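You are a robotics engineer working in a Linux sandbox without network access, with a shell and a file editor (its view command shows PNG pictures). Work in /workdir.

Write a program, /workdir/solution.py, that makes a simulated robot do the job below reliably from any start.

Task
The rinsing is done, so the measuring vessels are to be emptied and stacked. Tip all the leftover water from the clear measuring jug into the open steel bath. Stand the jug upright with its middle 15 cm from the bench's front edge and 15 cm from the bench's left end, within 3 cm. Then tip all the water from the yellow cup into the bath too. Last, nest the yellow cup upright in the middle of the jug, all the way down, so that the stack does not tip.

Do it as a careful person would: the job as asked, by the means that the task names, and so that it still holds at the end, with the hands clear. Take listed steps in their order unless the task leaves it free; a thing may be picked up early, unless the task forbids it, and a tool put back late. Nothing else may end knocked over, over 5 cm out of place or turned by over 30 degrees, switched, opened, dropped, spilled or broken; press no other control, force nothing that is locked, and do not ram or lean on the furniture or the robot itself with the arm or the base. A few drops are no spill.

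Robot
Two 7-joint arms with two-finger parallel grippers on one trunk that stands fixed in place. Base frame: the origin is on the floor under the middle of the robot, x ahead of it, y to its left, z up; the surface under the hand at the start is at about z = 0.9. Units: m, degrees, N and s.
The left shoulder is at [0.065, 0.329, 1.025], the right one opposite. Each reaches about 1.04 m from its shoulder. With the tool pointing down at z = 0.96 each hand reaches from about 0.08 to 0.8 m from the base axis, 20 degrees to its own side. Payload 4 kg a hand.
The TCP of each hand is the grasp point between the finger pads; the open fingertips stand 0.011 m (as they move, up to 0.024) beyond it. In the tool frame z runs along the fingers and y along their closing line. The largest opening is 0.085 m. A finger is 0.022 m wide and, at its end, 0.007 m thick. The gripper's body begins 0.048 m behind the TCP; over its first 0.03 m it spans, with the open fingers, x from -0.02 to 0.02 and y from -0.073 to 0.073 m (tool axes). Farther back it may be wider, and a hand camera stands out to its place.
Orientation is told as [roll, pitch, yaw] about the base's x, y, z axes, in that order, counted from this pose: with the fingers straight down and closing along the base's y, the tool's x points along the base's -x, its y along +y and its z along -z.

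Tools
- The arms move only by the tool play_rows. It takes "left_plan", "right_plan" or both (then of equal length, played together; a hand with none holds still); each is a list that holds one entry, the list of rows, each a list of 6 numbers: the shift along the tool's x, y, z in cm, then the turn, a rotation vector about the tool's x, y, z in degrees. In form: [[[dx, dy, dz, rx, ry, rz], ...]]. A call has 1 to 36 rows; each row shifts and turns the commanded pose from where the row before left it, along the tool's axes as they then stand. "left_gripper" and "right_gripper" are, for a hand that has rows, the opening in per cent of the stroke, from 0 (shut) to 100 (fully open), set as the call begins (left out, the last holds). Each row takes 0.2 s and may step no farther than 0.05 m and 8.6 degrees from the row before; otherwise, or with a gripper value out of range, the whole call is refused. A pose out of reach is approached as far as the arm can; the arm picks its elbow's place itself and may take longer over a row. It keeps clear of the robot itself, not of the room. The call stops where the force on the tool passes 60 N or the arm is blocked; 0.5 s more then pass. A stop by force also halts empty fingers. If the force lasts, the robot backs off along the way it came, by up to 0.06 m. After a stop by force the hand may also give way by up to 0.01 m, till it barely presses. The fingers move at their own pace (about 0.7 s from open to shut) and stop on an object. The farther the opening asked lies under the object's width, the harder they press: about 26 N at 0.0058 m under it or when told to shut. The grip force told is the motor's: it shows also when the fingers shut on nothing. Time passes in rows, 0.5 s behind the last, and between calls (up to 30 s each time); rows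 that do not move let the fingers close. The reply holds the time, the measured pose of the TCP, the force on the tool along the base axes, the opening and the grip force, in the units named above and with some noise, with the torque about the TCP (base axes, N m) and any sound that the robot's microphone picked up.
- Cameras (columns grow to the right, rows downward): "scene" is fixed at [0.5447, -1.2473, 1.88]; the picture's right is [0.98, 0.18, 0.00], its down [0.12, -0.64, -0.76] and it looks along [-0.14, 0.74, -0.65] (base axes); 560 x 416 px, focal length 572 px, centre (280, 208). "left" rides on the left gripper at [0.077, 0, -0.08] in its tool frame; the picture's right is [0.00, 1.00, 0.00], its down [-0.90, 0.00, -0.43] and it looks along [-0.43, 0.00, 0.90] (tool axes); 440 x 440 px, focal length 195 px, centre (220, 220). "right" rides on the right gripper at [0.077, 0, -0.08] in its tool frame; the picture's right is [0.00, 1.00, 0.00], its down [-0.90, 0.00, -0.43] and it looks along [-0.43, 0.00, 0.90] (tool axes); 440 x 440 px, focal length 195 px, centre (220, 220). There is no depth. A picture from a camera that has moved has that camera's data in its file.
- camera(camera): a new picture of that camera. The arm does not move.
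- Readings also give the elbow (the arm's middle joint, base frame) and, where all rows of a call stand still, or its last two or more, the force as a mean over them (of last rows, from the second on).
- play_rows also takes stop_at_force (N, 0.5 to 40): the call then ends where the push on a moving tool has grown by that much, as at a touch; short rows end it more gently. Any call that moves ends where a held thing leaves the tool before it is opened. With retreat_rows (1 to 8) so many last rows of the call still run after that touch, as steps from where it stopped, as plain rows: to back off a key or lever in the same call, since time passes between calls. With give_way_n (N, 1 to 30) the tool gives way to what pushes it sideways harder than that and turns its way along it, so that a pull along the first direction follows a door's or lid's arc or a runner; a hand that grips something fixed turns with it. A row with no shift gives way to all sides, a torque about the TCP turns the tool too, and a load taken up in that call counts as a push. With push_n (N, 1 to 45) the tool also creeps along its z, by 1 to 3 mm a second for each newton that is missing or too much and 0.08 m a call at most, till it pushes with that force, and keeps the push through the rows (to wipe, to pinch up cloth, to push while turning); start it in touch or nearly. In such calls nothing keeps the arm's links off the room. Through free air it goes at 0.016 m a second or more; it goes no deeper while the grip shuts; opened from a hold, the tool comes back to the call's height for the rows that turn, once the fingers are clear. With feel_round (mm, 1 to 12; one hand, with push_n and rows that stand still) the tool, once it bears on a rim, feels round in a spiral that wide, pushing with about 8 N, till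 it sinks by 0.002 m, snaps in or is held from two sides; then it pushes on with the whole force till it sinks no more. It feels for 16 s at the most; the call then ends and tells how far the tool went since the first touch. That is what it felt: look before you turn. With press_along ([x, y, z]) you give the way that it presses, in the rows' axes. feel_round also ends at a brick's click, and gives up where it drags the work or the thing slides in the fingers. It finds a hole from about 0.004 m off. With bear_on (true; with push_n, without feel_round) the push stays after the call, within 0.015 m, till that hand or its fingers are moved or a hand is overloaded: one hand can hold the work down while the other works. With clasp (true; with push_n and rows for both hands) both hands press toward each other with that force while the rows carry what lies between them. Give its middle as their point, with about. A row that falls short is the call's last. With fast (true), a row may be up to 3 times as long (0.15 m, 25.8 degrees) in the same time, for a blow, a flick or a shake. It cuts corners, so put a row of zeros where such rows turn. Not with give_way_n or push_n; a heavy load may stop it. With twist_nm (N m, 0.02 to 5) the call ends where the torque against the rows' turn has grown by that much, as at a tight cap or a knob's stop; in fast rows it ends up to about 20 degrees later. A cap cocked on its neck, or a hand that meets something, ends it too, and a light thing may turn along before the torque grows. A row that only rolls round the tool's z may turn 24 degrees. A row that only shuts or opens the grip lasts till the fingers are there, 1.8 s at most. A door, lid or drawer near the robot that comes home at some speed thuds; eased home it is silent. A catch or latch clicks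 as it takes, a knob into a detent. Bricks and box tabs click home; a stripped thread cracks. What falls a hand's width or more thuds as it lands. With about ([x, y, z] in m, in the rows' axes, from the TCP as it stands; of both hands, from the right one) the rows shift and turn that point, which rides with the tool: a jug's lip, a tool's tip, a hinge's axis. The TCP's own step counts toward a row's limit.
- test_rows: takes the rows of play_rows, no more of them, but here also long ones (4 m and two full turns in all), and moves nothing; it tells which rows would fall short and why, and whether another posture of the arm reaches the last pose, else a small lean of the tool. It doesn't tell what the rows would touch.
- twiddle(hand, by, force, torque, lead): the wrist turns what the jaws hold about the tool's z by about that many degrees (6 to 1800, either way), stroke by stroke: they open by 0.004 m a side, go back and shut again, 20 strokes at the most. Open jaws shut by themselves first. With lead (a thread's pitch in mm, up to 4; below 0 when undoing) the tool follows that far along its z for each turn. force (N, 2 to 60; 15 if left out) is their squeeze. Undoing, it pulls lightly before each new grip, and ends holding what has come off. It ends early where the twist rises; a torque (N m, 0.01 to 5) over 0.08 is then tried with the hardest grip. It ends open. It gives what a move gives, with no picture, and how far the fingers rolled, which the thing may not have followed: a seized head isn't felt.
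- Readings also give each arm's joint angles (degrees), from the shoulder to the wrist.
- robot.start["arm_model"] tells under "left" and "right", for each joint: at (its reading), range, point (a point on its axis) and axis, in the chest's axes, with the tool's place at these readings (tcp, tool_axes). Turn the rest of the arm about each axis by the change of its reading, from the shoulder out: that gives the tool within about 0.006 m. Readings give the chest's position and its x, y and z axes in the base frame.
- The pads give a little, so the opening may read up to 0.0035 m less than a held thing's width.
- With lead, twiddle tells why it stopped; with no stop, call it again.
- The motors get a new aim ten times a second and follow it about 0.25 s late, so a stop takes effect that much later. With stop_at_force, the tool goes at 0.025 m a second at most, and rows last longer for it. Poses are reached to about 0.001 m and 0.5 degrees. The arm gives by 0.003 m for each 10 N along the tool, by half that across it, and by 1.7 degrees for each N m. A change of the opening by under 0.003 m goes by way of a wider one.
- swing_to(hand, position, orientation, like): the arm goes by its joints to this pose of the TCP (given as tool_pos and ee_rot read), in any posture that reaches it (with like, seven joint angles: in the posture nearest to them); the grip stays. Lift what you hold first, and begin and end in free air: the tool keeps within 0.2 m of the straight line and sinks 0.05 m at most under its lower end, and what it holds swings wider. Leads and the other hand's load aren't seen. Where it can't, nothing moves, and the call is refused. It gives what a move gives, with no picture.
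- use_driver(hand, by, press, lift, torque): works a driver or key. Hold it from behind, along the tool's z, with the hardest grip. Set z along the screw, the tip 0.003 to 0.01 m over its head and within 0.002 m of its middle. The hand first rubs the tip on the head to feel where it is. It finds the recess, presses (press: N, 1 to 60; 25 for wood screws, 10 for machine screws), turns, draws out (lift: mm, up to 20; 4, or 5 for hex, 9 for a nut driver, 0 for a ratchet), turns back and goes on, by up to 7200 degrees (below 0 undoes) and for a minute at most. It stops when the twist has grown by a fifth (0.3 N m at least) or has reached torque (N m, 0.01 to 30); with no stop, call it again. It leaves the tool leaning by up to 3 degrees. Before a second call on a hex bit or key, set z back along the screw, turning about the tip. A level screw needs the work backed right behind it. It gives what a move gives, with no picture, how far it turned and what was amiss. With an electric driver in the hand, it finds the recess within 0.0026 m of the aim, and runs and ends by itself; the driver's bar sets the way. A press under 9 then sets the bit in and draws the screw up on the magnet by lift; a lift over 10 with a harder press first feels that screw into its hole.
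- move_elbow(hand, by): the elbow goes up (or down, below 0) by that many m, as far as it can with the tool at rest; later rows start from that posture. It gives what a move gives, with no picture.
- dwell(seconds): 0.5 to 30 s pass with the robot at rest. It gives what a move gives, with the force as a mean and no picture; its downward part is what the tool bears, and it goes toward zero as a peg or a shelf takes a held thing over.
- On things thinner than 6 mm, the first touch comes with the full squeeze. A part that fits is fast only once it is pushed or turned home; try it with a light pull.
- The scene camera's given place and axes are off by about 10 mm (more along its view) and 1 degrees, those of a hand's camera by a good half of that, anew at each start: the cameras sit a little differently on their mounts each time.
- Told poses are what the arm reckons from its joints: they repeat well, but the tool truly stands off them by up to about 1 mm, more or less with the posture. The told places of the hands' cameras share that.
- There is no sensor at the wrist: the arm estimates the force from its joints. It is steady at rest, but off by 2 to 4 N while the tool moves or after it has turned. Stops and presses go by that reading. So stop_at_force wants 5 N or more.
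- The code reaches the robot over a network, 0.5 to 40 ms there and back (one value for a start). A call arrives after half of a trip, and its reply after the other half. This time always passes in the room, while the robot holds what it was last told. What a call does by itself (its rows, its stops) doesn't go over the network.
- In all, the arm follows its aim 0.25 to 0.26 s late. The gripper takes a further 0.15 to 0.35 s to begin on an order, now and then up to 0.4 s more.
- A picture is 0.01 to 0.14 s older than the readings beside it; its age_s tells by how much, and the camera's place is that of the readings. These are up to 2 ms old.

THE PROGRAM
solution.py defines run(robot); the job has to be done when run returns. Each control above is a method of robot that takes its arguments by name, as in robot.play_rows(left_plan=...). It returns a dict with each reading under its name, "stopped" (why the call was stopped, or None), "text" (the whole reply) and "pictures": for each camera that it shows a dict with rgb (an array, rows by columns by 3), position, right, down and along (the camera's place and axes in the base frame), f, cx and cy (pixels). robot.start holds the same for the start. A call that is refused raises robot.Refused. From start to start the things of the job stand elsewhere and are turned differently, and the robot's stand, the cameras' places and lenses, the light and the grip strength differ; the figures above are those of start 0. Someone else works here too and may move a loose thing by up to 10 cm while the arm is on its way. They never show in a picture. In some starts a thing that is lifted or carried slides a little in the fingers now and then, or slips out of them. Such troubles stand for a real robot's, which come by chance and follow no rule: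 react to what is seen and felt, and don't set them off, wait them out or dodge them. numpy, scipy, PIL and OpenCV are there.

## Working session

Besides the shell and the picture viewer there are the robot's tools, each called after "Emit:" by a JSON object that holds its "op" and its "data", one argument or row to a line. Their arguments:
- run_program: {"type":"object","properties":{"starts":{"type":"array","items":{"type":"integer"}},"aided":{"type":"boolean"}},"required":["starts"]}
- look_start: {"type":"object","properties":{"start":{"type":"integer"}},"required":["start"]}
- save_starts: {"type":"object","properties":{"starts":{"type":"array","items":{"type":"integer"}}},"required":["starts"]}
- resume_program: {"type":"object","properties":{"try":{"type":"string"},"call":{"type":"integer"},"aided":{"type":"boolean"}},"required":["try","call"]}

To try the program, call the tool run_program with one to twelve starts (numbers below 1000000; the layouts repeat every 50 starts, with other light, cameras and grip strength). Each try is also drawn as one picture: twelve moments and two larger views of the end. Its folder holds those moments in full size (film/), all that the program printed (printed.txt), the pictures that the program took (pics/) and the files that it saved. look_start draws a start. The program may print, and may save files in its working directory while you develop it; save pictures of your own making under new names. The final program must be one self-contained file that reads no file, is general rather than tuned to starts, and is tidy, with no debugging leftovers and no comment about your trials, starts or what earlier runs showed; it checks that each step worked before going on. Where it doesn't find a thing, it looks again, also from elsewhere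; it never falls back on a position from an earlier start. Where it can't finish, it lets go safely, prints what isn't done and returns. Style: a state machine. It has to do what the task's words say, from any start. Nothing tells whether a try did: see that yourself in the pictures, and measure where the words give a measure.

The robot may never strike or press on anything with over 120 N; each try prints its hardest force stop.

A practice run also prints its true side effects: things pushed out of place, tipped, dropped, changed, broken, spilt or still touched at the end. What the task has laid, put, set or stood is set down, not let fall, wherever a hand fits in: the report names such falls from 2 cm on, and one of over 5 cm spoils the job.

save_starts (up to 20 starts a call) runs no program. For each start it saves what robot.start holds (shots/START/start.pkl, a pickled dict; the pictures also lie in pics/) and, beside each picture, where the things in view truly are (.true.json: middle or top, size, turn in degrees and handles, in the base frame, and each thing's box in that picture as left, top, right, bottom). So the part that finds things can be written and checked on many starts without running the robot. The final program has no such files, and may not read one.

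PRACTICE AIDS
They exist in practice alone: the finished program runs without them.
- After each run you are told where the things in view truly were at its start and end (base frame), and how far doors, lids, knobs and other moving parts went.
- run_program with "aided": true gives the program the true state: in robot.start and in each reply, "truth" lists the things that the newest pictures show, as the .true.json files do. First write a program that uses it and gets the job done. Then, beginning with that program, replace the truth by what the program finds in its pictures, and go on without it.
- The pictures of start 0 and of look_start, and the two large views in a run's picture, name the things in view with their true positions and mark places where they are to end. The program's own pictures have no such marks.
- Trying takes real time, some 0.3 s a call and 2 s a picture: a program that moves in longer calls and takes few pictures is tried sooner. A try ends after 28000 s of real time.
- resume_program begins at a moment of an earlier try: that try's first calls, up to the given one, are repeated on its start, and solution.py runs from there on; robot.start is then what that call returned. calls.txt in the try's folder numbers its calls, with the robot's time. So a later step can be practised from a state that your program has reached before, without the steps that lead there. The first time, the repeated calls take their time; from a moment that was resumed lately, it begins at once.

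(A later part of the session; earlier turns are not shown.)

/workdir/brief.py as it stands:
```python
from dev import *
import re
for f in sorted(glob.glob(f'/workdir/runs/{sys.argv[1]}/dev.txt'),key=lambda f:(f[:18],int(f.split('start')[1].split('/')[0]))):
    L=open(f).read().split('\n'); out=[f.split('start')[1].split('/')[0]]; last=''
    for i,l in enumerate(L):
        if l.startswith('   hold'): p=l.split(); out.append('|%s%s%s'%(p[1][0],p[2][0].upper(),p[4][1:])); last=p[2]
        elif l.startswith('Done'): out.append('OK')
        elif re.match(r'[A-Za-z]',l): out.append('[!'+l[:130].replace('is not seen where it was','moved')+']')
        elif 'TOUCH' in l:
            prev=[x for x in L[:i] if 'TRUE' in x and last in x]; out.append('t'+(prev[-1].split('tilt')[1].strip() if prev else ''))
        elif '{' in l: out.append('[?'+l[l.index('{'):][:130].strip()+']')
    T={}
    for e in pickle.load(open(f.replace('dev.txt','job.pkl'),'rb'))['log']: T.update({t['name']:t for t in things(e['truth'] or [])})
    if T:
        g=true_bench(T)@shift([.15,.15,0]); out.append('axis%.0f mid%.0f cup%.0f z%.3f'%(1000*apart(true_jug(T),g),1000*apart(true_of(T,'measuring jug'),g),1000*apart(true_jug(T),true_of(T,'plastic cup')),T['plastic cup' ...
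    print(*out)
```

Emit:
{"op": "run_program", "data": {
  "starts": [1,2,3,4,5,7,10,31,36],
  "aided": true
}}

```text
start 1: the program ran to its end; ended at 349 s after 164 calls; force stops 0; side effects: none; picture: runs/020_start1/film.png
truly, at the start (base frame, m): measuring jug middle [0.415, 0.048, 0.972], turned -45.0 degrees; ultrasonic bath middle [0.792, 0.167, 0.99], turned -157.0 degrees; plastic cup middle [0.631, -0.03, 0.95], turned -77.0 degrees; ultrasonic bath power button middle [0.67, 0.213, 0.926], slid to -0.0 (shut 0.0, open 0.002); sealant tin middle [0.668, 0.477, 0.925], turned -45.0 degrees; ultrasonic bath timer knob middle [0.723, 0.242, 0.932], turned to 0.0 degrees (shut 0.0, open 270.0); sealant tin middle [0.739, 0.407, 0.925], turned -45.0 degrees
truly, at the end (base frame, m): measuring jug middle [0.458, 0.089, 0.972], turned -48.0 degrees; ultrasonic bath middle [0.792, 0.167, 0.99], turned -157.0 degrees; fitting bench top top [1.329, -0.509, 0.9], turned -45.0 degrees; plastic cup middle [0.448, 0.101, 0.954], turned 143.0 degrees; sealant tin middle [0.668, 0.477, 0.925], turned -45.0 degrees
truly, parts that move: ultrasonic bath power button slides from 0 (shut) to 2 (open) mm: -0 at the start, -0 to -0 on the way, -0 at the end; ultrasonic bath timer knob turns from 0 (shut) to 270 (open) degrees: 0 at the start, 0 to 0 on the way, 0 at the end; tester lid turns from 0 (shut) to 100 (open) degrees: -0 at the start, -0 to -0 on the way, -0 at the end; green test button slides from 0 (shut) to 4 (open) mm: -0 at the start, -0 to -0 on the way, -0 at the end; tester power switch turns from 0 (shut) to 90 (open) degrees: 0 at the start, 0 to 0 on the way, 0 at the end; left fitting bench drawer slides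 from 0 (shut) to 465 (open) mm: 0 at the start, 0 to 0 on the way, 0 at the end

start 2: the program ran to its end; ended at 365 s after 165 calls; force stops 0; side effects: none; picture: runs/020_start2/film.png
truly, at the start (base frame, m): measuring jug middle [0.406, 0.011, 0.972], turned -45.0 degrees; ultrasonic bath middle [0.871, 0.101, 0.99], turned 149.0 degrees; plastic cup middle [0.807, -0.409, 0.95], turned -106.0 degrees; sealant tin middle [0.708, 0.438, 0.925], turned -45.0 degrees
truly, at the end (base frame, m): measuring jug middle [0.494, 0.057, 0.972], turned -16.0 degrees; ultrasonic bath middle [0.871, 0.101, 0.99], turned 149.0 degrees; fitting bench top top [1.365, -0.544, 0.9], turned -45.0 degrees; plastic cup middle [0.478, 0.064, 0.954], turned -88.0 degrees
truly, parts that move: tester lid turns from 0 (shut) to 100 (open) degrees: -0 at the start, -0 to -0 on the way, -0 at the end; green test button slides from 0 (shut) to 4 (open) mm: -0 at the start, -0 to -0 on the way, -0 at the end; left fitting bench drawer slides from 0 (shut) to 465 (open) mm: 0 at the start, 0 to 0 on the way, 0 at the end; ultrasonic bath timer knob turns from 0 (shut) to 270 (open) degrees: 0 at the start, 0 to 0 on the way, 0 at the end; tester power switch turns from 0 (shut) to 90 (open) degrees: 0 at the start, 0 to 0 on the way, 0 at the end

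start 3: the program ran to its end; ended at 388 s after 159 calls; force stops 0; side effects: none; picture: runs/020_start3/film.png
truly, at the start (base frame, m): measuring jug middle [0.457, -0.006, 0.972], turned -45.0 degrees; ultrasonic bath middle [0.821, 0.114, 0.99], turned 52.0 degrees; plastic cup middle [0.747, -0.37, 0.95], turned -52.0 degrees; sealant tin middle [0.721, 0.425, 0.925], turned -45.0 degrees
truly, at the end (base frame, m): measuring jug middle [0.491, 0.054, 0.972], turned -34.0 degrees; ultrasonic bath middle [0.821, 0.114, 0.99], turned 52.0 degrees; fitting bench top top [1.365, -0.544, 0.9], turned -45.0 degrees; plastic cup middle [0.48, 0.064, 0.954], turned -11.0 degrees
truly, parts that move: ultrasonic bath timer knob turns from 0 (shut) to 270 (open) degrees: 0 at the start, 0 to 0 on the way, 0 at the end; tester lid turns from 0 (shut) to 100 (open) degrees: -0 at the start, -0 to -0 on the way, -0 at the end; green test button slides from 0 (shut) to 4 (open) mm: -0 at the start, -0 to -0 on the way, -0 at the end; tester power switch turns from 0 (shut) to 90 (open) degrees: 0 at the start, 0 to 0 on the way, 0 at the end; left fitting bench drawer slides from 0 (shut) to 465 (open) mm: 0 at the start, 0 to 0 on the way, 0 at the end

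start 4: the program ran to its end; ended at 259 s after 106 calls; force stops 0; side effects: none; picture: runs/020_start4/film.png
truly, at the start (base frame, m): measuring jug middle [0.518, -0.126, 0.972], turned -45.0 degrees; ultrasonic bath middle [0.684, 0.21, 0.99], turned -60.0 degrees; plastic cup middle [0.677, -0.086, 0.95], turned -173.0 degrees; ultrasonic bath timer knob middle [0.617, 0.132, 0.932], turned to 0.0 degrees (shut 0.0, open 270.0); sealant tin middle [0.666, 0.479, 0.925], turned -45.0 degrees; tester lid middle [0.819, -0.15, 0.995], turned to -0.0 degrees (shut 0.0, open 100.0); green test button middle [0.872, -0.281, 0.959], slid to -0.0 (shut 0.0, open 0.004); sealant tin middle [0.737, 0.409, 0.925], turned -45.0 degrees; ultrasonic bath power button middle [0.652, 0.083, 0.926], slid to -0.0 (shut 0.0, open 0.002)
truly, at the end (base frame, m): measuring jug middle [0.457, 0.088, 0.972], turned -35.0 degrees; ultrasonic bath middle [0.684, 0.21, 0.99], turned -60.0 degrees; fitting bench top top [1.329, -0.509, 0.9], turned -45.0 degrees; plastic cup middle [0.445, 0.094, 0.954], turned -132.0 degrees; sealant tin middle [0.666, 0.479, 0.925], turned -45.0 degrees
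truly, parts that move: ultrasonic bath timer knob turns from 0 (shut) to 270 (open) degrees: 0 at the start, 0 to 0 on the way, 0 at the end; tester lid turns from 0 (shut) to 100 (open) degrees: -0 at the start, -0 to -0 on the way, -0 at the end; green test button slides from 0 (shut) to 4 (open) mm: -0 at the start, -0 to -0 on the way, -0 at the end; ultrasonic bath power button slides from 0 (shut) to 2 (open) mm: -0 at the start, -0 to -0 on the way, -0 at the end; tester power switch turns from 0 (shut) to 90 (open) degrees: 0 at the start, 0 to 0 on the way, 0 at the end; left fitting bench drawer slides from 0 (shut) to 465 (open) mm: 0 at the start, 0 to 0 on the way, 0 at the end

start 5: the program ran to its end; ended at 134 s after 48 calls; force stops 0; side effects: none; picture: runs/020_start5/film.png
truly, at the start (base frame, m): measuring jug middle [0.472, 0.085, 0.972], turned -45.0 degrees; ultrasonic bath middle [0.932, 0.219, 0.99], turned -129.0 degrees; plastic cup middle [0.625, -0.175, 0.95], turned -121.0 degrees; sealant tin middle [0.722, 0.494, 0.925], turned -45.0 degrees
truly, at the end (base frame, m): measuring jug middle [0.471, 0.084, 0.972], turned -43.0 degrees; ultrasonic bath middle [0.932, 0.219, 0.99], turned -129.0 degrees; plastic cup middle [0.625, -0.175, 0.95], turned -121.0 degrees
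truly, parts that move: tester lid turns from 0 (shut) to 100 (open) degrees: -0 at the start, -0 to -0 on the way, -0 at the end; ultrasonic bath timer knob turns from 0 (shut) to 270 (open) degrees: 0 at the start, 0 to 0 on the way, 0 at the end; green test button slides from 0 (shut) to 4 (open) mm: -0 at the start, -0 to -0 on the way, -0 at the end; left fitting bench drawer slides from 0 (shut) to 465 (open) mm: 0 at the start, 0 to 0 on the way, 0 at the end; tester power switch turns from 0 (shut) to 90 (open) degrees: 0 at the start, 0 to 0 on the way, 0 at the end

start 7: the program ran to its end; ended at 373 s after 169 calls; force stops 0; side effects: none; picture: runs/020_start7/film.png
truly, at the start (base frame, m): measuring jug middle [0.41, 0.156, 0.972], turned -45.0 degrees; ultrasonic bath middle [0.679, 0.2, 0.99], turned 139.0 degrees; plastic cup middle [0.757, -0.268, 0.95], turned 59.0 degrees; sealant tin middle [0.699, 0.446, 0.925], turned -45.0 degrees; sealant tin middle [0.77, 0.375, 0.925], turned -45.0 degrees
truly, at the end (base frame, m): measuring jug middle [0.423, 0.118, 0.972], turned -29.0 degrees; ultrasonic bath middle [0.679, 0.2, 0.99], turned 139.0 degrees; fitting bench top top [1.294, -0.474, 0.9], turned -45.0 degrees; plastic cup middle [0.41, 0.125, 0.954], turned 57.0 degrees
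truly, parts that move: tester lid turns from 0 (shut) to 100 (open) degrees: -0 at the start, -0 to -0 on the way, -0 at the end; green test button slides from 0 (shut) to 4 (open) mm: -0 at the start, -0 to -0 on the way, -0 at the end; tester power switch turns from 0 (shut) to 90 (open) degrees: 0 at the start, 0 to 0 on the way, 0 at the end; left fitting bench drawer slides from 0 (shut) to 465 (open) mm: 0 at the start, 0 to 0 on the way, 0 at the end; gauge needle turns from 0 (shut) to 270 (open) degrees: 0 at the start, 0 to 0 on the way, 0 at the end

start 10: the program ran to its end; ended at 378 s after 168 calls; force stops 0; side effects: none; picture: runs/020_start10/film.png
truly, at the start (base frame, m): measuring jug middle [0.608, 0.214, 0.972], turned -45.0 degrees; ultrasonic bath middle [0.953, 0.104, 0.99], turned 155.0 degrees; plastic cup middle [0.711, -0.17, 0.95], turned -92.0 degrees
truly, at the end (base frame, m): measuring jug middle [0.523, 0.089, 0.972], turned -47.0 degrees; ultrasonic bath middle [0.953, 0.104, 0.99], turned 155.0 degrees; fitting bench top top [1.4, -0.509, 0.9], turned -45.0 degrees; plastic cup middle [0.515, 0.1, 0.954], turned -110.0 degrees
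truly, parts that move: tester lid turns from 0 (shut) to 100 (open) degrees: -0 at the start, -0 to -0 on the way, -0 at the end; green test button slides from 0 (shut) to 4 (open) mm: -0 at the start, -0 to -0 on the way, -0 at the end; tester power switch turns from 0 (shut) to 90 (open) degrees: 0 at the start, 0 to 0 on the way, 0 at the end; ultrasonic bath timer knob turns from 0 (shut) to 270 (open) degrees: 0 at the start, 0 to 0 on the way, 0 at the end; left fitting bench drawer slides from 0 (shut) to 465 (open) mm: 0 at the start, 0 to 0 on the way, 0 at the end

start 31: the program ran to its end; ended at 458 s after 216 calls; force stops 0; side effects: none; picture: runs/020_start31/film.png
truly, at the start (base frame, m): measuring jug middle [0.559, -0.061, 0.972], turned -45.0 degrees; ultrasonic bath middle [0.563, 0.249, 0.99], turned -43.0 degrees; plastic cup middle [0.79, -0.353, 0.95], turned -154.0 degrees; ultrasonic bath timer knob middle [0.522, 0.156, 0.932], turned to 0.0 degrees (shut 0.0, open 270.0); sealant tin middle [0.682, 0.464, 0.925], turned -45.0 degrees; sealant tin middle [0.752, 0.393, 0.925], turned -45.0 degrees
truly, at the end (base frame, m): measuring jug middle [0.452, 0.08, 0.972], turned -65.0 degrees; ultrasonic bath middle [0.563, 0.249, 0.99], turned -43.0 degrees; fitting bench top top [1.329, -0.509, 0.9], turned -45.0 degrees; plastic cup middle [0.446, 0.089, 0.954], turned -130.0 degrees
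truly, parts that move: ultrasonic bath timer knob turns from 0 (shut) to 270 (open) degrees: 0 at the start, 0 to 0 on the way, 0 at the end; tester lid turns from 0 (shut) to 100 (open) degrees: -0 at the start, -0 to -0 on the way, -0 at the end; green test button slides from 0 (shut) to 4 (open) mm: -0 at the start, -0 to -0 on the way, -0 at the end; ultrasonic bath power button slides from 0 (shut) to 2 (open) mm: -0 at the start, -0 to -0 on the way, -0 at the end; tester power switch turns from 0 (shut) to 90 (open) degrees: 0 at the start, 0 to 0 on the way, 0 at the end; left fitting bench drawer slides from 0 (shut) to 465 (open) mm: 0 at the start, 0 to 0 on the way, 0 at the end; gauge needle turns from 0 (shut) to 270 (open) degrees: 0 at the start, 0 to 0 on the way, 0 at the end

start 36: the program ran to its end; ended at 361 s after 168 calls; force stops 0; side effects: none; picture: runs/020_start36/film.png
truly, at the start (base frame, m): measuring jug middle [0.455, 0.227, 0.972], turned -45.0 degrees; ultrasonic bath middle [0.721, 0.259, 0.99], turned -43.0 degrees; plastic cup middle [0.679, -0.122, 0.95], turned -46.0 degrees; ultrasonic bath timer knob middle [0.68, 0.165, 0.932], turned to 0.0 degrees (shut 0.0, open 270.0); sealant tin middle [0.724, 0.492, 0.925], turned -45.0 degrees
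truly, at the end (base frame, m): measuring jug middle [0.486, 0.125, 0.972], turned -84.0 degrees; ultrasonic bath middle [0.721, 0.259, 0.99], turned -43.0 degrees; fitting bench top top [1.365, -0.474, 0.9], turned -45.0 degrees; plastic cup middle [0.485, 0.141, 0.954], turned -19.0 degrees
truly, parts that move: ultrasonic bath timer knob turns from 0 (shut) to 270 (open) degrees: 0 at the start, 0 to 0 on the way, 0 at the end; ultrasonic bath power button slides from 0 (shut) to 2 (open) mm: -0 at the start, -0 to -0 on the way, -0 at the end; tester lid turns from 0 (shut) to 100 (open) degrees: -0 at the start, -0 to -0 on the way, -0 at the end; green test button slides from 0 (shut) to 4 (open) mm: -0 at the start, -0 to -0 on the way, -0 at the end; tester power switch turns from 0 (shut) to 90 (open) degrees: 0 at the start, 0 to 0 on the way, 0 at the end; left fitting bench drawer slides from 0 (shut) to 465 (open) mm: 0 at the start, 0 to 0 on the way, 0 at the end
```

```bash
cd /workdir && python brief.py '020*'
```

```text
1 |lJ28 [!POUR: FAKE] t10 |lJ28 t1 |rC65 [!POUR: FAKE] t3 |rC65 t4 |lC0 t0 OK axis9 mid13 cup1 z0.954
2 |lJ40 [!POUR: FAKE] t1 |lJ40 t1 |rC65 [!POUR: FAKE] t0 |lC52 t0 |lC0 t0 OK axis4 mid13 cup3 z0.954
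3 |lJ40 [!SET_DOWN: FAKE] t4 |lJ28 t1 |rC65 [!SET_DOWN: FAKE] t1 |rC65 t0 |lC0 t0 OK axis6 mid10 cup2 z0.954
4 |lJ28 t1 |lC40 t0 |rC0 t0 [!NEST: FAKE] t1 t1 [!Not done: nesting the cup in the jug.] axis5 mid13 cup3 z0.954
5 |lJ40 [!POUR: FAKE] t3 [!Not done: emptying the jug, standing the jug in its place, emptying the cup, nesting the cup in the jug.] axis39 mid44 cup316 z0.950
7 |lJ28 t1 |lJ28 t3 |rC25 t0 |lC52 t0 |rC25 t1 |lC0 t0 OK axis2 mid16 cup0 z0.954
10 |lJ40 t2 |lJ40 t2 |lC65 t1 |lC65 t0 |lC0 t0 OK axis9 mid8 cup2 z0.954
31 |lJ28 t15 t15 |lJ28 t1 |rC52 t1 |rC0 [!NEST: FAKE] t3 |rC0 t1 [!NEST: the cup does not go all the way down] t0 |rC0 [!NEST: the cup has slid in the fingers] t3 |rC0 t1 OK axis2 mid14 cup5 z0.954
36 |lJ28 [!TAKE: the jug has slid in the fingers] t5 t5 |lJ28 t11 |lJ28 [!TAKE: the jug has slid in the fingers] t5 t5 |rJ28 t4 |rC65 t2 |lC0 t1 OK axis13 mid5 cup1 z0.954
```

```bash
cd /workdir && wc -l src/*.py && cat src/a_geom.py src/b_view.py src/c_calib.py
```

```text
  304 src/a_geom.py
  142 src/b_view.py
  101 src/c_calib.py
  243 src/d_find.py
   73 src/k_room.py
  133 src/m_body.py
  252 src/n_plan.py
  398 src/s_job.py
 1646 total
"""Empty the measuring jug and the yellow cup into the bath, then stack them.

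Lengths are in metres and angles in degrees. A pose is a 4 x 4 matrix in the
base frame; most functions also take stacks of poses. A vessel's own frame has
its origin in the middle of its foot, z along its axis and, for the jug, x
toward the handle.
"""
from contextlib import suppress
from dataclasses import dataclass
from enum import Enum, auto
from itertools import combinations, product

import cv2
import numpy as np
from scipy import ndimage
from scipy.optimize import least_squares, minimize
from scipy.spatial.distance import cdist
from scipy.spatial.transform import Rotation

X, Y, Z = np.eye(3)
HANDS = ("left", "right")

BENCH_Z = 0.9
BENCH_DEPTH = 0.7
WORK_LENGTH = 1.2                   # the part of the bench that is searched
GOAL = np.array([0.15, 0.15])       # from the left end and from the front edge

BATH_OUTER = np.array([0.135, 0.088])       # half sizes of the top frame
BATH_OPENING = np.array([0.106, 0.058])
BATH_BULK = np.array([0.137, 0.095])        # with the knob, on either side
BATH_TOP = BENCH_Z + 0.18

STROKE = 0.085
TOOL_DOWN = np.diag([-1.0, 1.0, -1.0])      # the tool's axes at zero roll, pitch and yaw
EYE = np.array([0.077, 0.0, -0.08])         # the hand camera in the tool frame
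EYE_SQUINT = 25.5                           # it looks this far toward the fingers


# ------------------------------------------------------------------ geometry

def unit(v):
    return v / np.maximum(np.linalg.norm(v, axis=-1, keepdims=True), 1e-12)


def heading(angle):
    """The level unit vector at this angle from x."""
    a = np.radians(angle)
    return np.stack([np.cos(a), np.sin(a), np.zeros_like(a)], -1)


def bearing(v):
    return np.degrees(np.arctan2(v[..., 1], v[..., 0]))


def wrap(angle):
    return (angle + 180.0) % 360.0 - 180.0


def shift(v):
    v = np.asarray(v, float)
    pose = np.broadcast_to(np.eye(4), v.shape[:-1] + (4, 4)).copy()
    pose[..., :3, 3] = v
    return pose


def turn(axis, angle=1.0):
    vector = np.radians(angle)[..., None] * np.asarray(axis, float)
    pose = shift(np.zeros_like(vector))
    matrices = Rotation.from_rotvec(vector.reshape(-1, 3)).as_matrix()
    pose[..., :3, :3] = matrices.reshape(vector.shape + (3,))
    return pose


def inverse(pose):
    return np.linalg.inv(pose)


def origin(pose):
    return pose[..., :3, 3]


def yaw_of(pose):
    return bearing(pose[..., :3, 0])


def tilt_of(pose):
    return np.degrees(np.arccos(np.clip(pose[..., 2, 2], -1, 1)))


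def lies(pose):
    return tilt_of(pose) > 45


def transform(pose, points):
    return points @ np.swapaxes(pose[..., :3, :3], -1, -2) + pose[..., None, :3, 3]


def standing(x, y, yaw=0.0):
    """The pose of a thing that stands upright on the bench."""
    return shift(np.stack(np.broadcast_arrays(x, y, BENCH_Z), -1)) @ turn(Z, yaw)


def apart(a, b):
    """The level distance between two poses."""
    return np.linalg.norm((origin(a) - origin(b))[..., :2], axis=-1)


def difference(a, b):
    """Shift and rotation vector that lead from pose a to pose b, in a's axes."""
    step = inverse(a) @ b
    return origin(step), Rotation.from_matrix(step[..., :3, :3]).as_rotvec(degrees=True)


def between(a, b, share):
    move, spin = difference(a, b)
    share = np.asarray(share, float)
    return a @ shift(share[..., None] * move) @ turn(spin, share)


def subdivide(keys, step, step_turn):
    """The path through the key poses in steps no longer than those given."""
    path = [keys[0]]
    for a, b in zip(keys, keys[1:]):
        move, spin = map(np.linalg.norm, difference(a, b))
        if move > 1e-5 or spin > 1e-3:
            count = int(np.ceil(max(move / step, spin / step_turn)))
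            path.extend(between(a, b, np.arange(1, count + 1) / count))


def ring(radius, height, count):
    return radius * heading(np.arange(count) * 360.0 / count) + height * Z


def grid(*axes):
    """Every combination of the values, as one flat array for each axis."""
    return [a.ravel().astype(float) for a in np.meshgrid(*axes, indexing="ij")]


def balls(centres, radius):
    centres = np.asarray(centres, float)
    return np.concatenate([centres, np.full(centres.shape[:-1] + (1,), radius)], -1)


def carry_balls(pose, shape):
    """A shape made of balls (x, y, z, radius), moved by a pose."""
    centres = transform(pose, shape[:, :3])
    return np.concatenate([centres, np.broadcast_to(shape[:, 3:], centres.shape[:-1] + (1,))], -1)


# ------------------------------------------------------------------- vessels

@dataclass(frozen=True, eq=False)
class Vessel:
    name: str
    foot: float             # radius at the foot
    rim: float              # radius at the rim
    height: float
    dry_tilt: float         # no water runs out up to this tilt
    wet_warmth: float       # its floor looks greyer than this while water covers it
    alike: np.ndarray       # the turns about its axis that leave it as it is
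    handle: np.ndarray      # balls
    spout: np.ndarray       # balls

    def radius(self, height):
        return self.foot + (self.rim - self.foot) * np.clip(height / self.height, 0, 1)

    def outline(self, count=48):
        return np.vstack([ring(self.foot, 0.0, count), ring(self.rim, self.height, count)])

    def shape(self):
        wall = [ring(self.radius(h), h, 12) for h in np.linspace(0, self.height, 3)]
        return np.vstack([balls(np.vstack(wall), 0.002), self.handle, self.spout])


NO_BALLS = np.zeros((0, 4))
JUG = Vessel("jug", 0.051, 0.06, 0.145, 52.0, 0.48, turn(Z, [0.0]),
             balls([[0.072, 0, 0.128]] + [[0.093, 0, z] for z in (0.125, 0.098, 0.07, 0.045)], 0.012),
             balls([[-0.067, 0, 0.142]], 0.005))
CUP = Vessel("cup", 0.027, 0.0365, 0.1, 32.0, 2.4, turn(Z, np.arange(0.0, 360.0, 12.0)), NO_BALLS, NO_BALLS)
CUP_ON_ITS_SIDE = shift([-CUP.height / 2, 0, CUP.foot]) @ turn(Y, 85.0)
JUG_FLOOR = 0.004
WATER_LEVEL = 0.008
JUG_MIDDLE = np.array([0.006, 0.0, 0.0])    # between its axis and the middle of its whole length


# ---------------------------------------------------------------------- arms

def fingertip_reach(width):
    """How far the fingertips stand beyond the TCP at this opening."""
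    return float(np.interp(width, [0.0, 0.03, 0.056, 0.074, STROKE], [0.024, 0.023, 0.0197, 0.015, 0.011]))


def hand_shape(width):
    """Balls round the fingers, the gripper, its cameras and the wrist, in the tool frame."""
    tip, half = fingertip_reach(width), width / 2
    shape = [[0, 0, -0.072, 0.028], [0.083, 0, -0.096, 0.027],
             [-0.042, 0, -0.093, 0.022], [-0.042, 0, -0.115, 0.022],
             [0, 0, -0.125, 0.043], [0, 0, -0.165, 0.044], [0, 0, -0.21, 0.046],
             [0, 0, -0.26, 0.052], [0, 0, -0.309, 0.06]]
    for side in (-1, 1):
        shape += [[0, side * (half + 0.004), tip - 0.009, 0.012],
                  [0, side * (half + 0.006), tip - 0.028, 0.012],
                  [0, side * (half + 0.016), tip - 0.054, 0.018],
                  [0, side * (0.047 + 0.3 * half), tip - 0.086, 0.02],
                  [0, side * 0.018, -0.088, 0.028],
                  [0.06, side * 0.025, -0.158, 0.028]]
    return np.array(shape)


class Arm:
    """Kinematics of one arm; joint angles are in radians here."""

    LIMIT_MARGIN = np.radians(2.5)
    REACH_MARGIN = 0.008

    def __init__(self, model, chest):
        self.known = np.radians(model["at"])
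        self.low, self.high = np.radians(model["range"]).T + [[self.LIMIT_MARGIN], [-self.LIMIT_MARGIN]]
        self.points = transform(chest, np.array(model["point"]))
        self.axes = unit(np.array(model["axis"]) @ chest[:3, :3].T)
        self.cross = np.cross(np.eye(3), self.axes[:, None])
        tool = shift(model["tcp"])
        tool[:3, :3] = Rotation.from_matrix(np.transpose(model["tool_axes"])).as_matrix()
        self.tool = chest @ tool
        upright, points, axes = self.forward(np.zeros(7))
        self.upright_axes = upright[:3, :3]
        self.signs = np.sign(axes[:, 1] + axes[:, 2])
        self.shoulder = np.array([*points[0, :2], points[1, 2]])
        self.upper, self.fore, self.hand = np.diff([*points[[1, 3, 5], 2], upright[2, 3]])

    def forward(self, q):
        """The tool's pose and each joint's place and axis."""
        chain = shift(np.zeros(q.shape[:-1] + (3,)))
        points, axes = [], []
        for i, (point, axis, cross) in enumerate(zip(self.points, self.axes, self.cross)):
            points.append(chain[..., :3, :3] @ point + origin(chain))
            axes.append(chain[..., :3, :3] @ axis)
            angle = (q[..., i] - self.known[i])[..., None, None]
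            joint = np.eye(3) + np.sin(angle) * cross + (1 - np.cos(angle)) * (cross @ cross)
            chain[..., :3, :3] = chain[..., :3, :3] @ joint
            chain[..., :3, 3] = points[-1] - chain[..., :3, :3] @ point
        return chain @ self.tool, np.stack(points, -2), np.stack(axes, -2)

    def wrist(self, pose):
        """The wrist's place, from the shoulder."""
        return origin(pose) - self.hand * pose[..., :3, 2] - self.shoulder

    def posture(self, pose):
        """The joint angles with the elbow on top, and the reach left over."""
        wrist = self.wrist(pose)
        span = np.linalg.norm(wrist, axis=-1)
        cosine = (span ** 2 - self.upper ** 2 - self.fore ** 2) / (2 * self.upper * self.fore)
        bend = np.arccos(np.clip(cosine, -1, 1))
        lean = np.arccos(wrist[..., 2] / span) - np.arctan2(
            self.fore * np.sin(bend), self.upper + self.fore * np.cos(bend))
        forearm = turn(Z, bearing(wrist)) @ turn(Y, np.degrees(lean + bend))
        m = np.swapaxes(forearm[..., :3, :3], -1, -2) @ pose[..., :3, :3] @ self.upright_axes.T
        q = np.stack([np.radians(bearing(wrist)), lean, np.zeros_like(lean), bend,
                      np.arctan2(m[..., 1, 2], m[..., 0, 2]), np.arccos(np.clip(m[..., 2, 2], -1, 1)),
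                      np.arctan2(m[..., 2, 1], -m[..., 2, 0])], -1)
        return q * self.signs, self.upper + self.fore - self.REACH_MARGIN - span

    def strain(self, pose):
        """How awkward a pose is for the arm; infinite where it is out of reach."""
        q, spare = self.posture(pose)
        bend_left = np.degrees(np.minimum(self.high[3] - q[..., 3], self.high[5] - q[..., 5]))
        off_axis = np.linalg.norm(self.wrist(pose)[..., :2], axis=-1)
        cost = (np.clip(1 - spare / 0.05, 0, 1) ** 2 + 0.6 * np.clip(1 - bend_left / 15, 0, 1) ** 2
                + np.clip(1 - off_axis / 0.15, 0, 1) + 0.5 * np.clip(1 - np.degrees(np.abs(q[..., 5])) / 20, 0, 1)
                + 0.02 * (q[..., 4] ** 2 + q[..., 6] ** 2))
        return np.where((spare > 0) & (bend_left > 0), cost, np.inf)

    def follow(self, q, paths):
        """Joint angles along each path by least joint motion, and the worst miss on it."""
        lever = 0.3
        trail, worst = [], np.zeros(len(paths))
        for aim in np.swapaxes(paths, 0, 1):
            for _ in range(4):
                tool, points, axes = self.forward(q)
                spin = 0.5 * np.cross(tool[:, :3, :3], aim[:, :3, :3], axis=1).sum(2)
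                error = np.hstack([origin(aim) - origin(tool), lever * spin])[..., None]
                columns = np.concatenate([np.cross(axes, origin(tool)[:, None] - points), lever * axes], -1)
                step = self._joint_step(columns, error)
                stuck = ((q >= self.high) & (step > 0)) | ((q <= self.low) & (step < 0))
                if stuck.any():
                    step = self._joint_step(columns * ~stuck[..., None], error)
                q = np.clip(q + np.clip(step, -0.25, 0.25), self.low, self.high)
            worst = np.maximum(worst, np.linalg.norm(error[..., 0], axis=1))
            trail.append(q)
        return np.stack(trail, 1), worst

    @staticmethod
    def _joint_step(columns, error):
        normal = np.swapaxes(columns, 1, 2) @ columns + 1e-4 * np.eye(6)
        return (columns @ np.linalg.solve(normal, error))[..., 0]

    def links(self, q):
        """Balls round the upper arm and the forearm."""
        points = self.forward(q)[1]
        shoulder, elbow, wrist = (points[..., i, None, :] for i in (1, 3, 5))
        share = np.linspace(0, 1, 6, endpoint=False)[:, None]
        return balls(np.concatenate([shoulder + share * (elbow - shoulder),
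                                     elbow + share * (wrist - elbow)], -2), 0.06)


# ------------------------------------------------------------------ pictures

class Camera:
    """What has been learnt about one camera: how it sits on its mount, and its colours."""

    TINTS = np.linspace(-0.4, 1.1, 151)

    def __init__(self, name):
        self.name = name
        self.mount = np.eye(4)
        self.counts = np.zeros(len(self.TINTS) - 1)

    def grey_and_wood(self, tints):
        """The two commonest tints seen so far: that of the grey room and that of the bench."""
        self.counts += np.histogram(tints, self.TINTS)[0]
        often = ndimage.gaussian_filter1d(self.counts, 2) + 1
        middles = (self.TINTS[1:] + self.TINTS[:-1]) / 2
        gap = middles[None] - middles[:, None]
        pairs = np.outer(often, often) * ((gap > 0.28) & (gap < 0.62))
        return middles[list(np.unravel_index(pairs.argmax(), pairs.shape))]


class View:
    """One picture. Its warmth is 0 on grey things and 1 on bare wood, and falls behind clear plastic."""

    def __init__(self, camera, picture, robot_shape):
        self.camera = camera
        self.told = shift(picture["position"])
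        self.told[:3, :3] = np.transpose([picture[key] for key in ("right", "down", "along")])
        self.focal = picture["f"]
        self.centre = np.array([picture["cx"], picture["cy"]]) - 0.5
        rgb = cv2.GaussianBlur(np.asarray(picture["rgb"], np.float32), (0, 0), 0.7) + 4
        red, green, blue = np.log(rgb).transpose(2, 0, 1)
        self.light = np.log(rgb.mean(2))
        self.open = ~self._hidden_by(robot_shape)
        grey, wood = camera.grey_and_wood((red - blue)[self.open & (self.light > np.log(35))])
        self.warmth = ((red - blue - grey) / (wood - grey)).astype(np.float32)
        lit = self.light > np.log(28)
        self.wood = (np.abs(self.warmth - 1.08) < 0.34) & lit & self.open
        self.yellow = (self.warmth > 2) & (red - green < 0.7 * (green - blue)) & (red > np.log(30))
        self.amber = (rgb[..., 0] - np.exp(wood) * rgb[..., 2]).astype(np.float32)

    def _hidden_by(self, shape):
        rows, columns = np.indices(self.light.shape)
        rays = unit(self.rays(np.stack([columns, rows], -1))).astype(np.float32)
        hidden = np.zeros(self.light.shape, bool)
        for *centre, radius in shape:
            way = centre - self.eye
            distance = np.linalg.norm(way)
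            radius += 0.004 + 0.01 * distance
            if distance > radius:
                hidden |= rays @ way.astype(np.float32) > np.sqrt(distance ** 2 - radius ** 2)
        return hidden

    @property
    def pose(self):
        return self.told @ self.camera.mount

    @property
    def eye(self):
        return origin(self.pose)

    def rays(self, pixels):
        flat = (pixels - self.centre) / self.focal
        return np.concatenate([flat, np.ones_like(flat[..., :1])], -1) @ self.pose[:3, :3].T

    def on_level(self, pixels, z):
        rays = self.rays(pixels)
        return self.eye + rays * (z - self.eye[2]) / rays[..., 2:]

    def project(self, points):
        local = (points - self.eye) @ self.pose[:3, :3]
        pixels = self.centre + self.focal * local[..., :2] / np.maximum(local[..., 2:], 1e-4)
        return np.clip(pixels, -2e4, 2e4)

    @staticmethod
    def read(image, pixels):
        """The image's values at the pixels; 0 outside it."""
        return ndimage.map_coordinates(np.asarray(image, np.float32), [pixels[..., 1], pixels[..., 0]], order=1)

    def shows(self, pixels):
        return self.read(self.open, pixels) > 0.99

    def silhouette(self, points):
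        """The pixels inside the convex outline of the points."""
        mask = np.zeros(self.light.shape, np.uint8)
        if ((points - self.eye) @ self.pose[:3, 2]).min() > 0.005:
            cv2.fillConvexPoly(mask, cv2.convexHull(np.round(self.project(points)).astype(np.int32)), 1)
        return mask > 0


def level_map(frame, low, high, cell, height=0.0):
    """A raster of points, rows along the frame's y and columns along its x."""
    x, y = np.meshgrid(np.arange(low[0], high[0], cell), np.arange(low[1], high[1], cell))
    return transform(frame, np.stack([x, y, np.full_like(x, height)], -1))


def correlate(image, kernel):
    return cv2.filter2D(np.float32(image), -1, np.float32(kernel), borderType=cv2.BORDER_CONSTANT)


def peak(score):
    return np.unravel_index(score.argmax(), score.shape)


def climb(score, start, steps):
    """The nearest maximum of the score, and its height."""
    simplex = np.vstack([np.zeros(len(steps)), np.eye(len(steps))])
    found = minimize(lambda v: -score(start + v * steps), simplex[0], method="Nelder-Mead",
                     options={"initial_simplex": simplex, "xatol": 0.03, "fatol": 1e-3})
    return start + found.x * steps, -found.fun


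# --------------------------------------------------------------------- bench

def find_bench(views):
    """The bench's rough frame: origin in the front left corner, x along the front edge, y to the back."""
    cell = 0.015
    points = level_map(standing(0, 0), (-0.6, -1.5), (1.7, 1.5), cell)
    wood, seen = np.zeros((2,) + points.shape[:2])
    for view in views:
        pixels = view.project(points)
        trust = 1.0 if view.camera.name == "scene" else 0.6
        wood += trust * view.read(view.wood, pixels)
        seen += trust * view.read(view.open, pixels)
    share = (wood / np.maximum(seen, 1e-3)) ** 2
    wood, other = share * np.minimum(seen, 1), (1 - share) * np.minimum(seen, 1)
    half = np.array([WORK_LENGTH, BENCH_DEPTH]) / 2
    offsets = level_map(np.eye(4), (-0.9, -0.9), (0.901, 0.901), cell)
    best, frame = 0.05 / cell ** 2, None
    for yaw in range(-180, 180, 3):
        along, inward = offsets @ heading(yaw), offsets @ heading(yaw + 90)
        top = (np.abs(along) < half[0]) & (np.abs(inward) < half[1])
        beside = ~top & (along > -half[0] - 0.15) & (along < half[0]) & (np.abs(inward) < half[1] + 0.15)
        score = correlate(wood, 1.0 * top - 0.5 * beside) + correlate(other, 0.2 * beside - 0.3 * top)
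        robot_in_front = points @ heading(yaw + 90) > 0
        at = peak(score * robot_in_front)
        if score[at] > best:
            best, frame = score[at], standing(*points[at][:2], yaw) @ shift([*-half, 0])
    return frame


def bench_edge_points(view, bench, side, reach):
    """Where the wood ends along the left end (side 0) or the front edge (side 1), in the bench's frame."""
    inward = np.arange(-reach, reach, 0.001)
    local = np.zeros((40, len(inward), 3))
    local[..., side], local[..., 1 - side] = inward, np.linspace(0.02, 0.68, 40)[:, None]
    pixels = view.project(transform(bench, local))
    warmth, shown = np.clip(view.read(view.warmth, pixels), 0, 1), view.shows(pixels)
    amount = view.read(view.warmth * np.exp(view.light), pixels)
    mean = ndimage.uniform_filter1d(warmth, 15, axis=1)
    rise = ndimage.gaussian_filter1d(amount, 2, axis=1, order=1)
    rise *= (np.roll(mean, 13, 1) < 0.25) & (np.roll(mean, -13, 1) > 0.7)
    rise *= ndimage.minimum_filter1d(shown, 41, axis=1, mode="constant")
    return local[np.arange(len(local)), rise.argmax(1), :2][rise.max(1) > 0]


def refine_bench(views, bench):
    """Fit the frame to the two edges, as seen from over the bench, where its sides do not show."""
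    for reach in (0.12, 0.04):
        edges = []
        for side in (0, 1):
            over = [transform(inverse(bench), view.eye[None])[0, side] for view in views]
            least = min(-0.005, max(over) - 0.05)
            edges.append(np.vstack([bench_edge_points(view, bench, side, reach)
                                    for view, inside in zip(views, over) if inside > least]))
        if min(map(len, edges)) < 8:
            return None

        def misses(v):
            return np.concatenate([(edge - v[:2]) @ heading(v[2] + 90 * side)[:2]
                                   for side, edge in enumerate(edges)])

        fit = [np.median(edges[0][:, 0]), np.median(edges[1][:, 1]), 0.0]
        for scale in (0.01, 0.002):
            fit = least_squares(misses, fit, loss="cauchy", f_scale=scale, x_scale=[0.01, 0.01, 1]).x
        bench = bench @ shift([*fit[:2], 0]) @ turn(Z, fit[2])
    return bench if np.mean(np.abs(misses(fit)) < 0.006) > 0.6 else None


# --------------------------------------------------------------- calibration

GRAIN_CELL = 0.0025
GRAIN_PATCH = 12


def grain_map(view, points):
    """The wood's grain as seen from straight above, and where whole patches of it are in view."""
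    pixels = view.project(points)
    light = view.read(view.light, pixels)
    grain = cv2.GaussianBlur(light, (0, 0), 0.8) - cv2.GaussianBlur(light, (0, 0), 3.5)
    wood = view.read((view.warmth > 0.5) & (view.warmth < 1.6) & view.open, pixels)
    return grain, ndimage.uniform_filter(wood, 2 * GRAIN_PATCH + 9) > 0.985


def match_grain(one, other, search):
    """Raster places (row, column) of the same patches of grain in two maps."""
    (first, first_whole), (second, second_whole) = one, other
    r, wide = GRAIN_PATCH, GRAIN_PATCH + search
    matches = []
    for i, j in product(*(range(wide, size - wide, 14) for size in first.shape)):
        if first_whole[i, j] and second_whole[i, j]:
            likeness = cv2.matchTemplate(second[i - wide:i + wide + 1, j - wide:j + wide + 1],
                                         first[i - r:i + r + 1, j - r:j + r + 1], cv2.TM_CCOEFF_NORMED)
            a, b = peak(likeness)
            if likeness[a, b] > 0.65 and 0 < min(a, b) and max(a, b) < 2 * search:
                fine = [(low - high) / (2 * (low - 2 * top + high) - 1e-9)
                        for low, top, high in (likeness[a - 1:a + 2, b], likeness[a, b - 1:b + 2])]
                matches.append([[i, j], [i + a - search + fine[0], j + b - search + fine[1]]])
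    return np.reshape(matches, (-1, 2, 2))


def calibrate(views, bench):
    """Find how each camera sits on its mount, so that all pictures agree on the wood's grain."""
    cameras = list(dict.fromkeys(view.camera for view in views))
    spread = np.array([[0.01] * 3 + [1.0] * 3 if camera.name == "scene" else [0.005] * 3 + [0.5] * 3
                       for camera in cameras])
    low = np.array([-0.1, -0.1])
    points = level_map(bench, low, (1.0, BENCH_DEPTH + 0.1), GRAIN_CELL)

    def pixels_at(view, places):
        flat = low + GRAIN_CELL * places[:, ::-1]
        return view.project(transform(bench, np.pad(flat, ((0, 0), (0, 1)))))

    def misses(state, pairs):
        for camera, offset in zip(cameras, state.reshape(-1, 6) * spread):
            camera.mount = shift(offset[:3]) @ turn(offset[3:])
        gaps = [(a.on_level(in_a, BENCH_Z) - b.on_level(in_b, BENCH_Z))[:, :2] for a, in_a, b, in_b in pairs]
        return np.concatenate([1000 * np.vstack(gaps).ravel(), 0.7 * state])

    state = np.zeros(spread.size)
    for search, scales in ((16, (6.0, 1.5)), (3, (0.8,))):
        maps = {view: grain_map(view, points) for view in views}
        pairs = []
        for a, b in combinations(views, 2):
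            places = match_grain(maps[a], maps[b], search)
            pairs.append((a, pixels_at(a, places[:, 0]), b, pixels_at(b, places[:, 1])))
        for scale in scales:
            state = least_squares(misses, state, args=(pairs,), loss="cauchy", f_scale=scale, max_nfev=25).x
        agreeing = np.sum(np.abs(misses(state, pairs)[:-state.size]) < 1.5)
    return agreeing > 200
```

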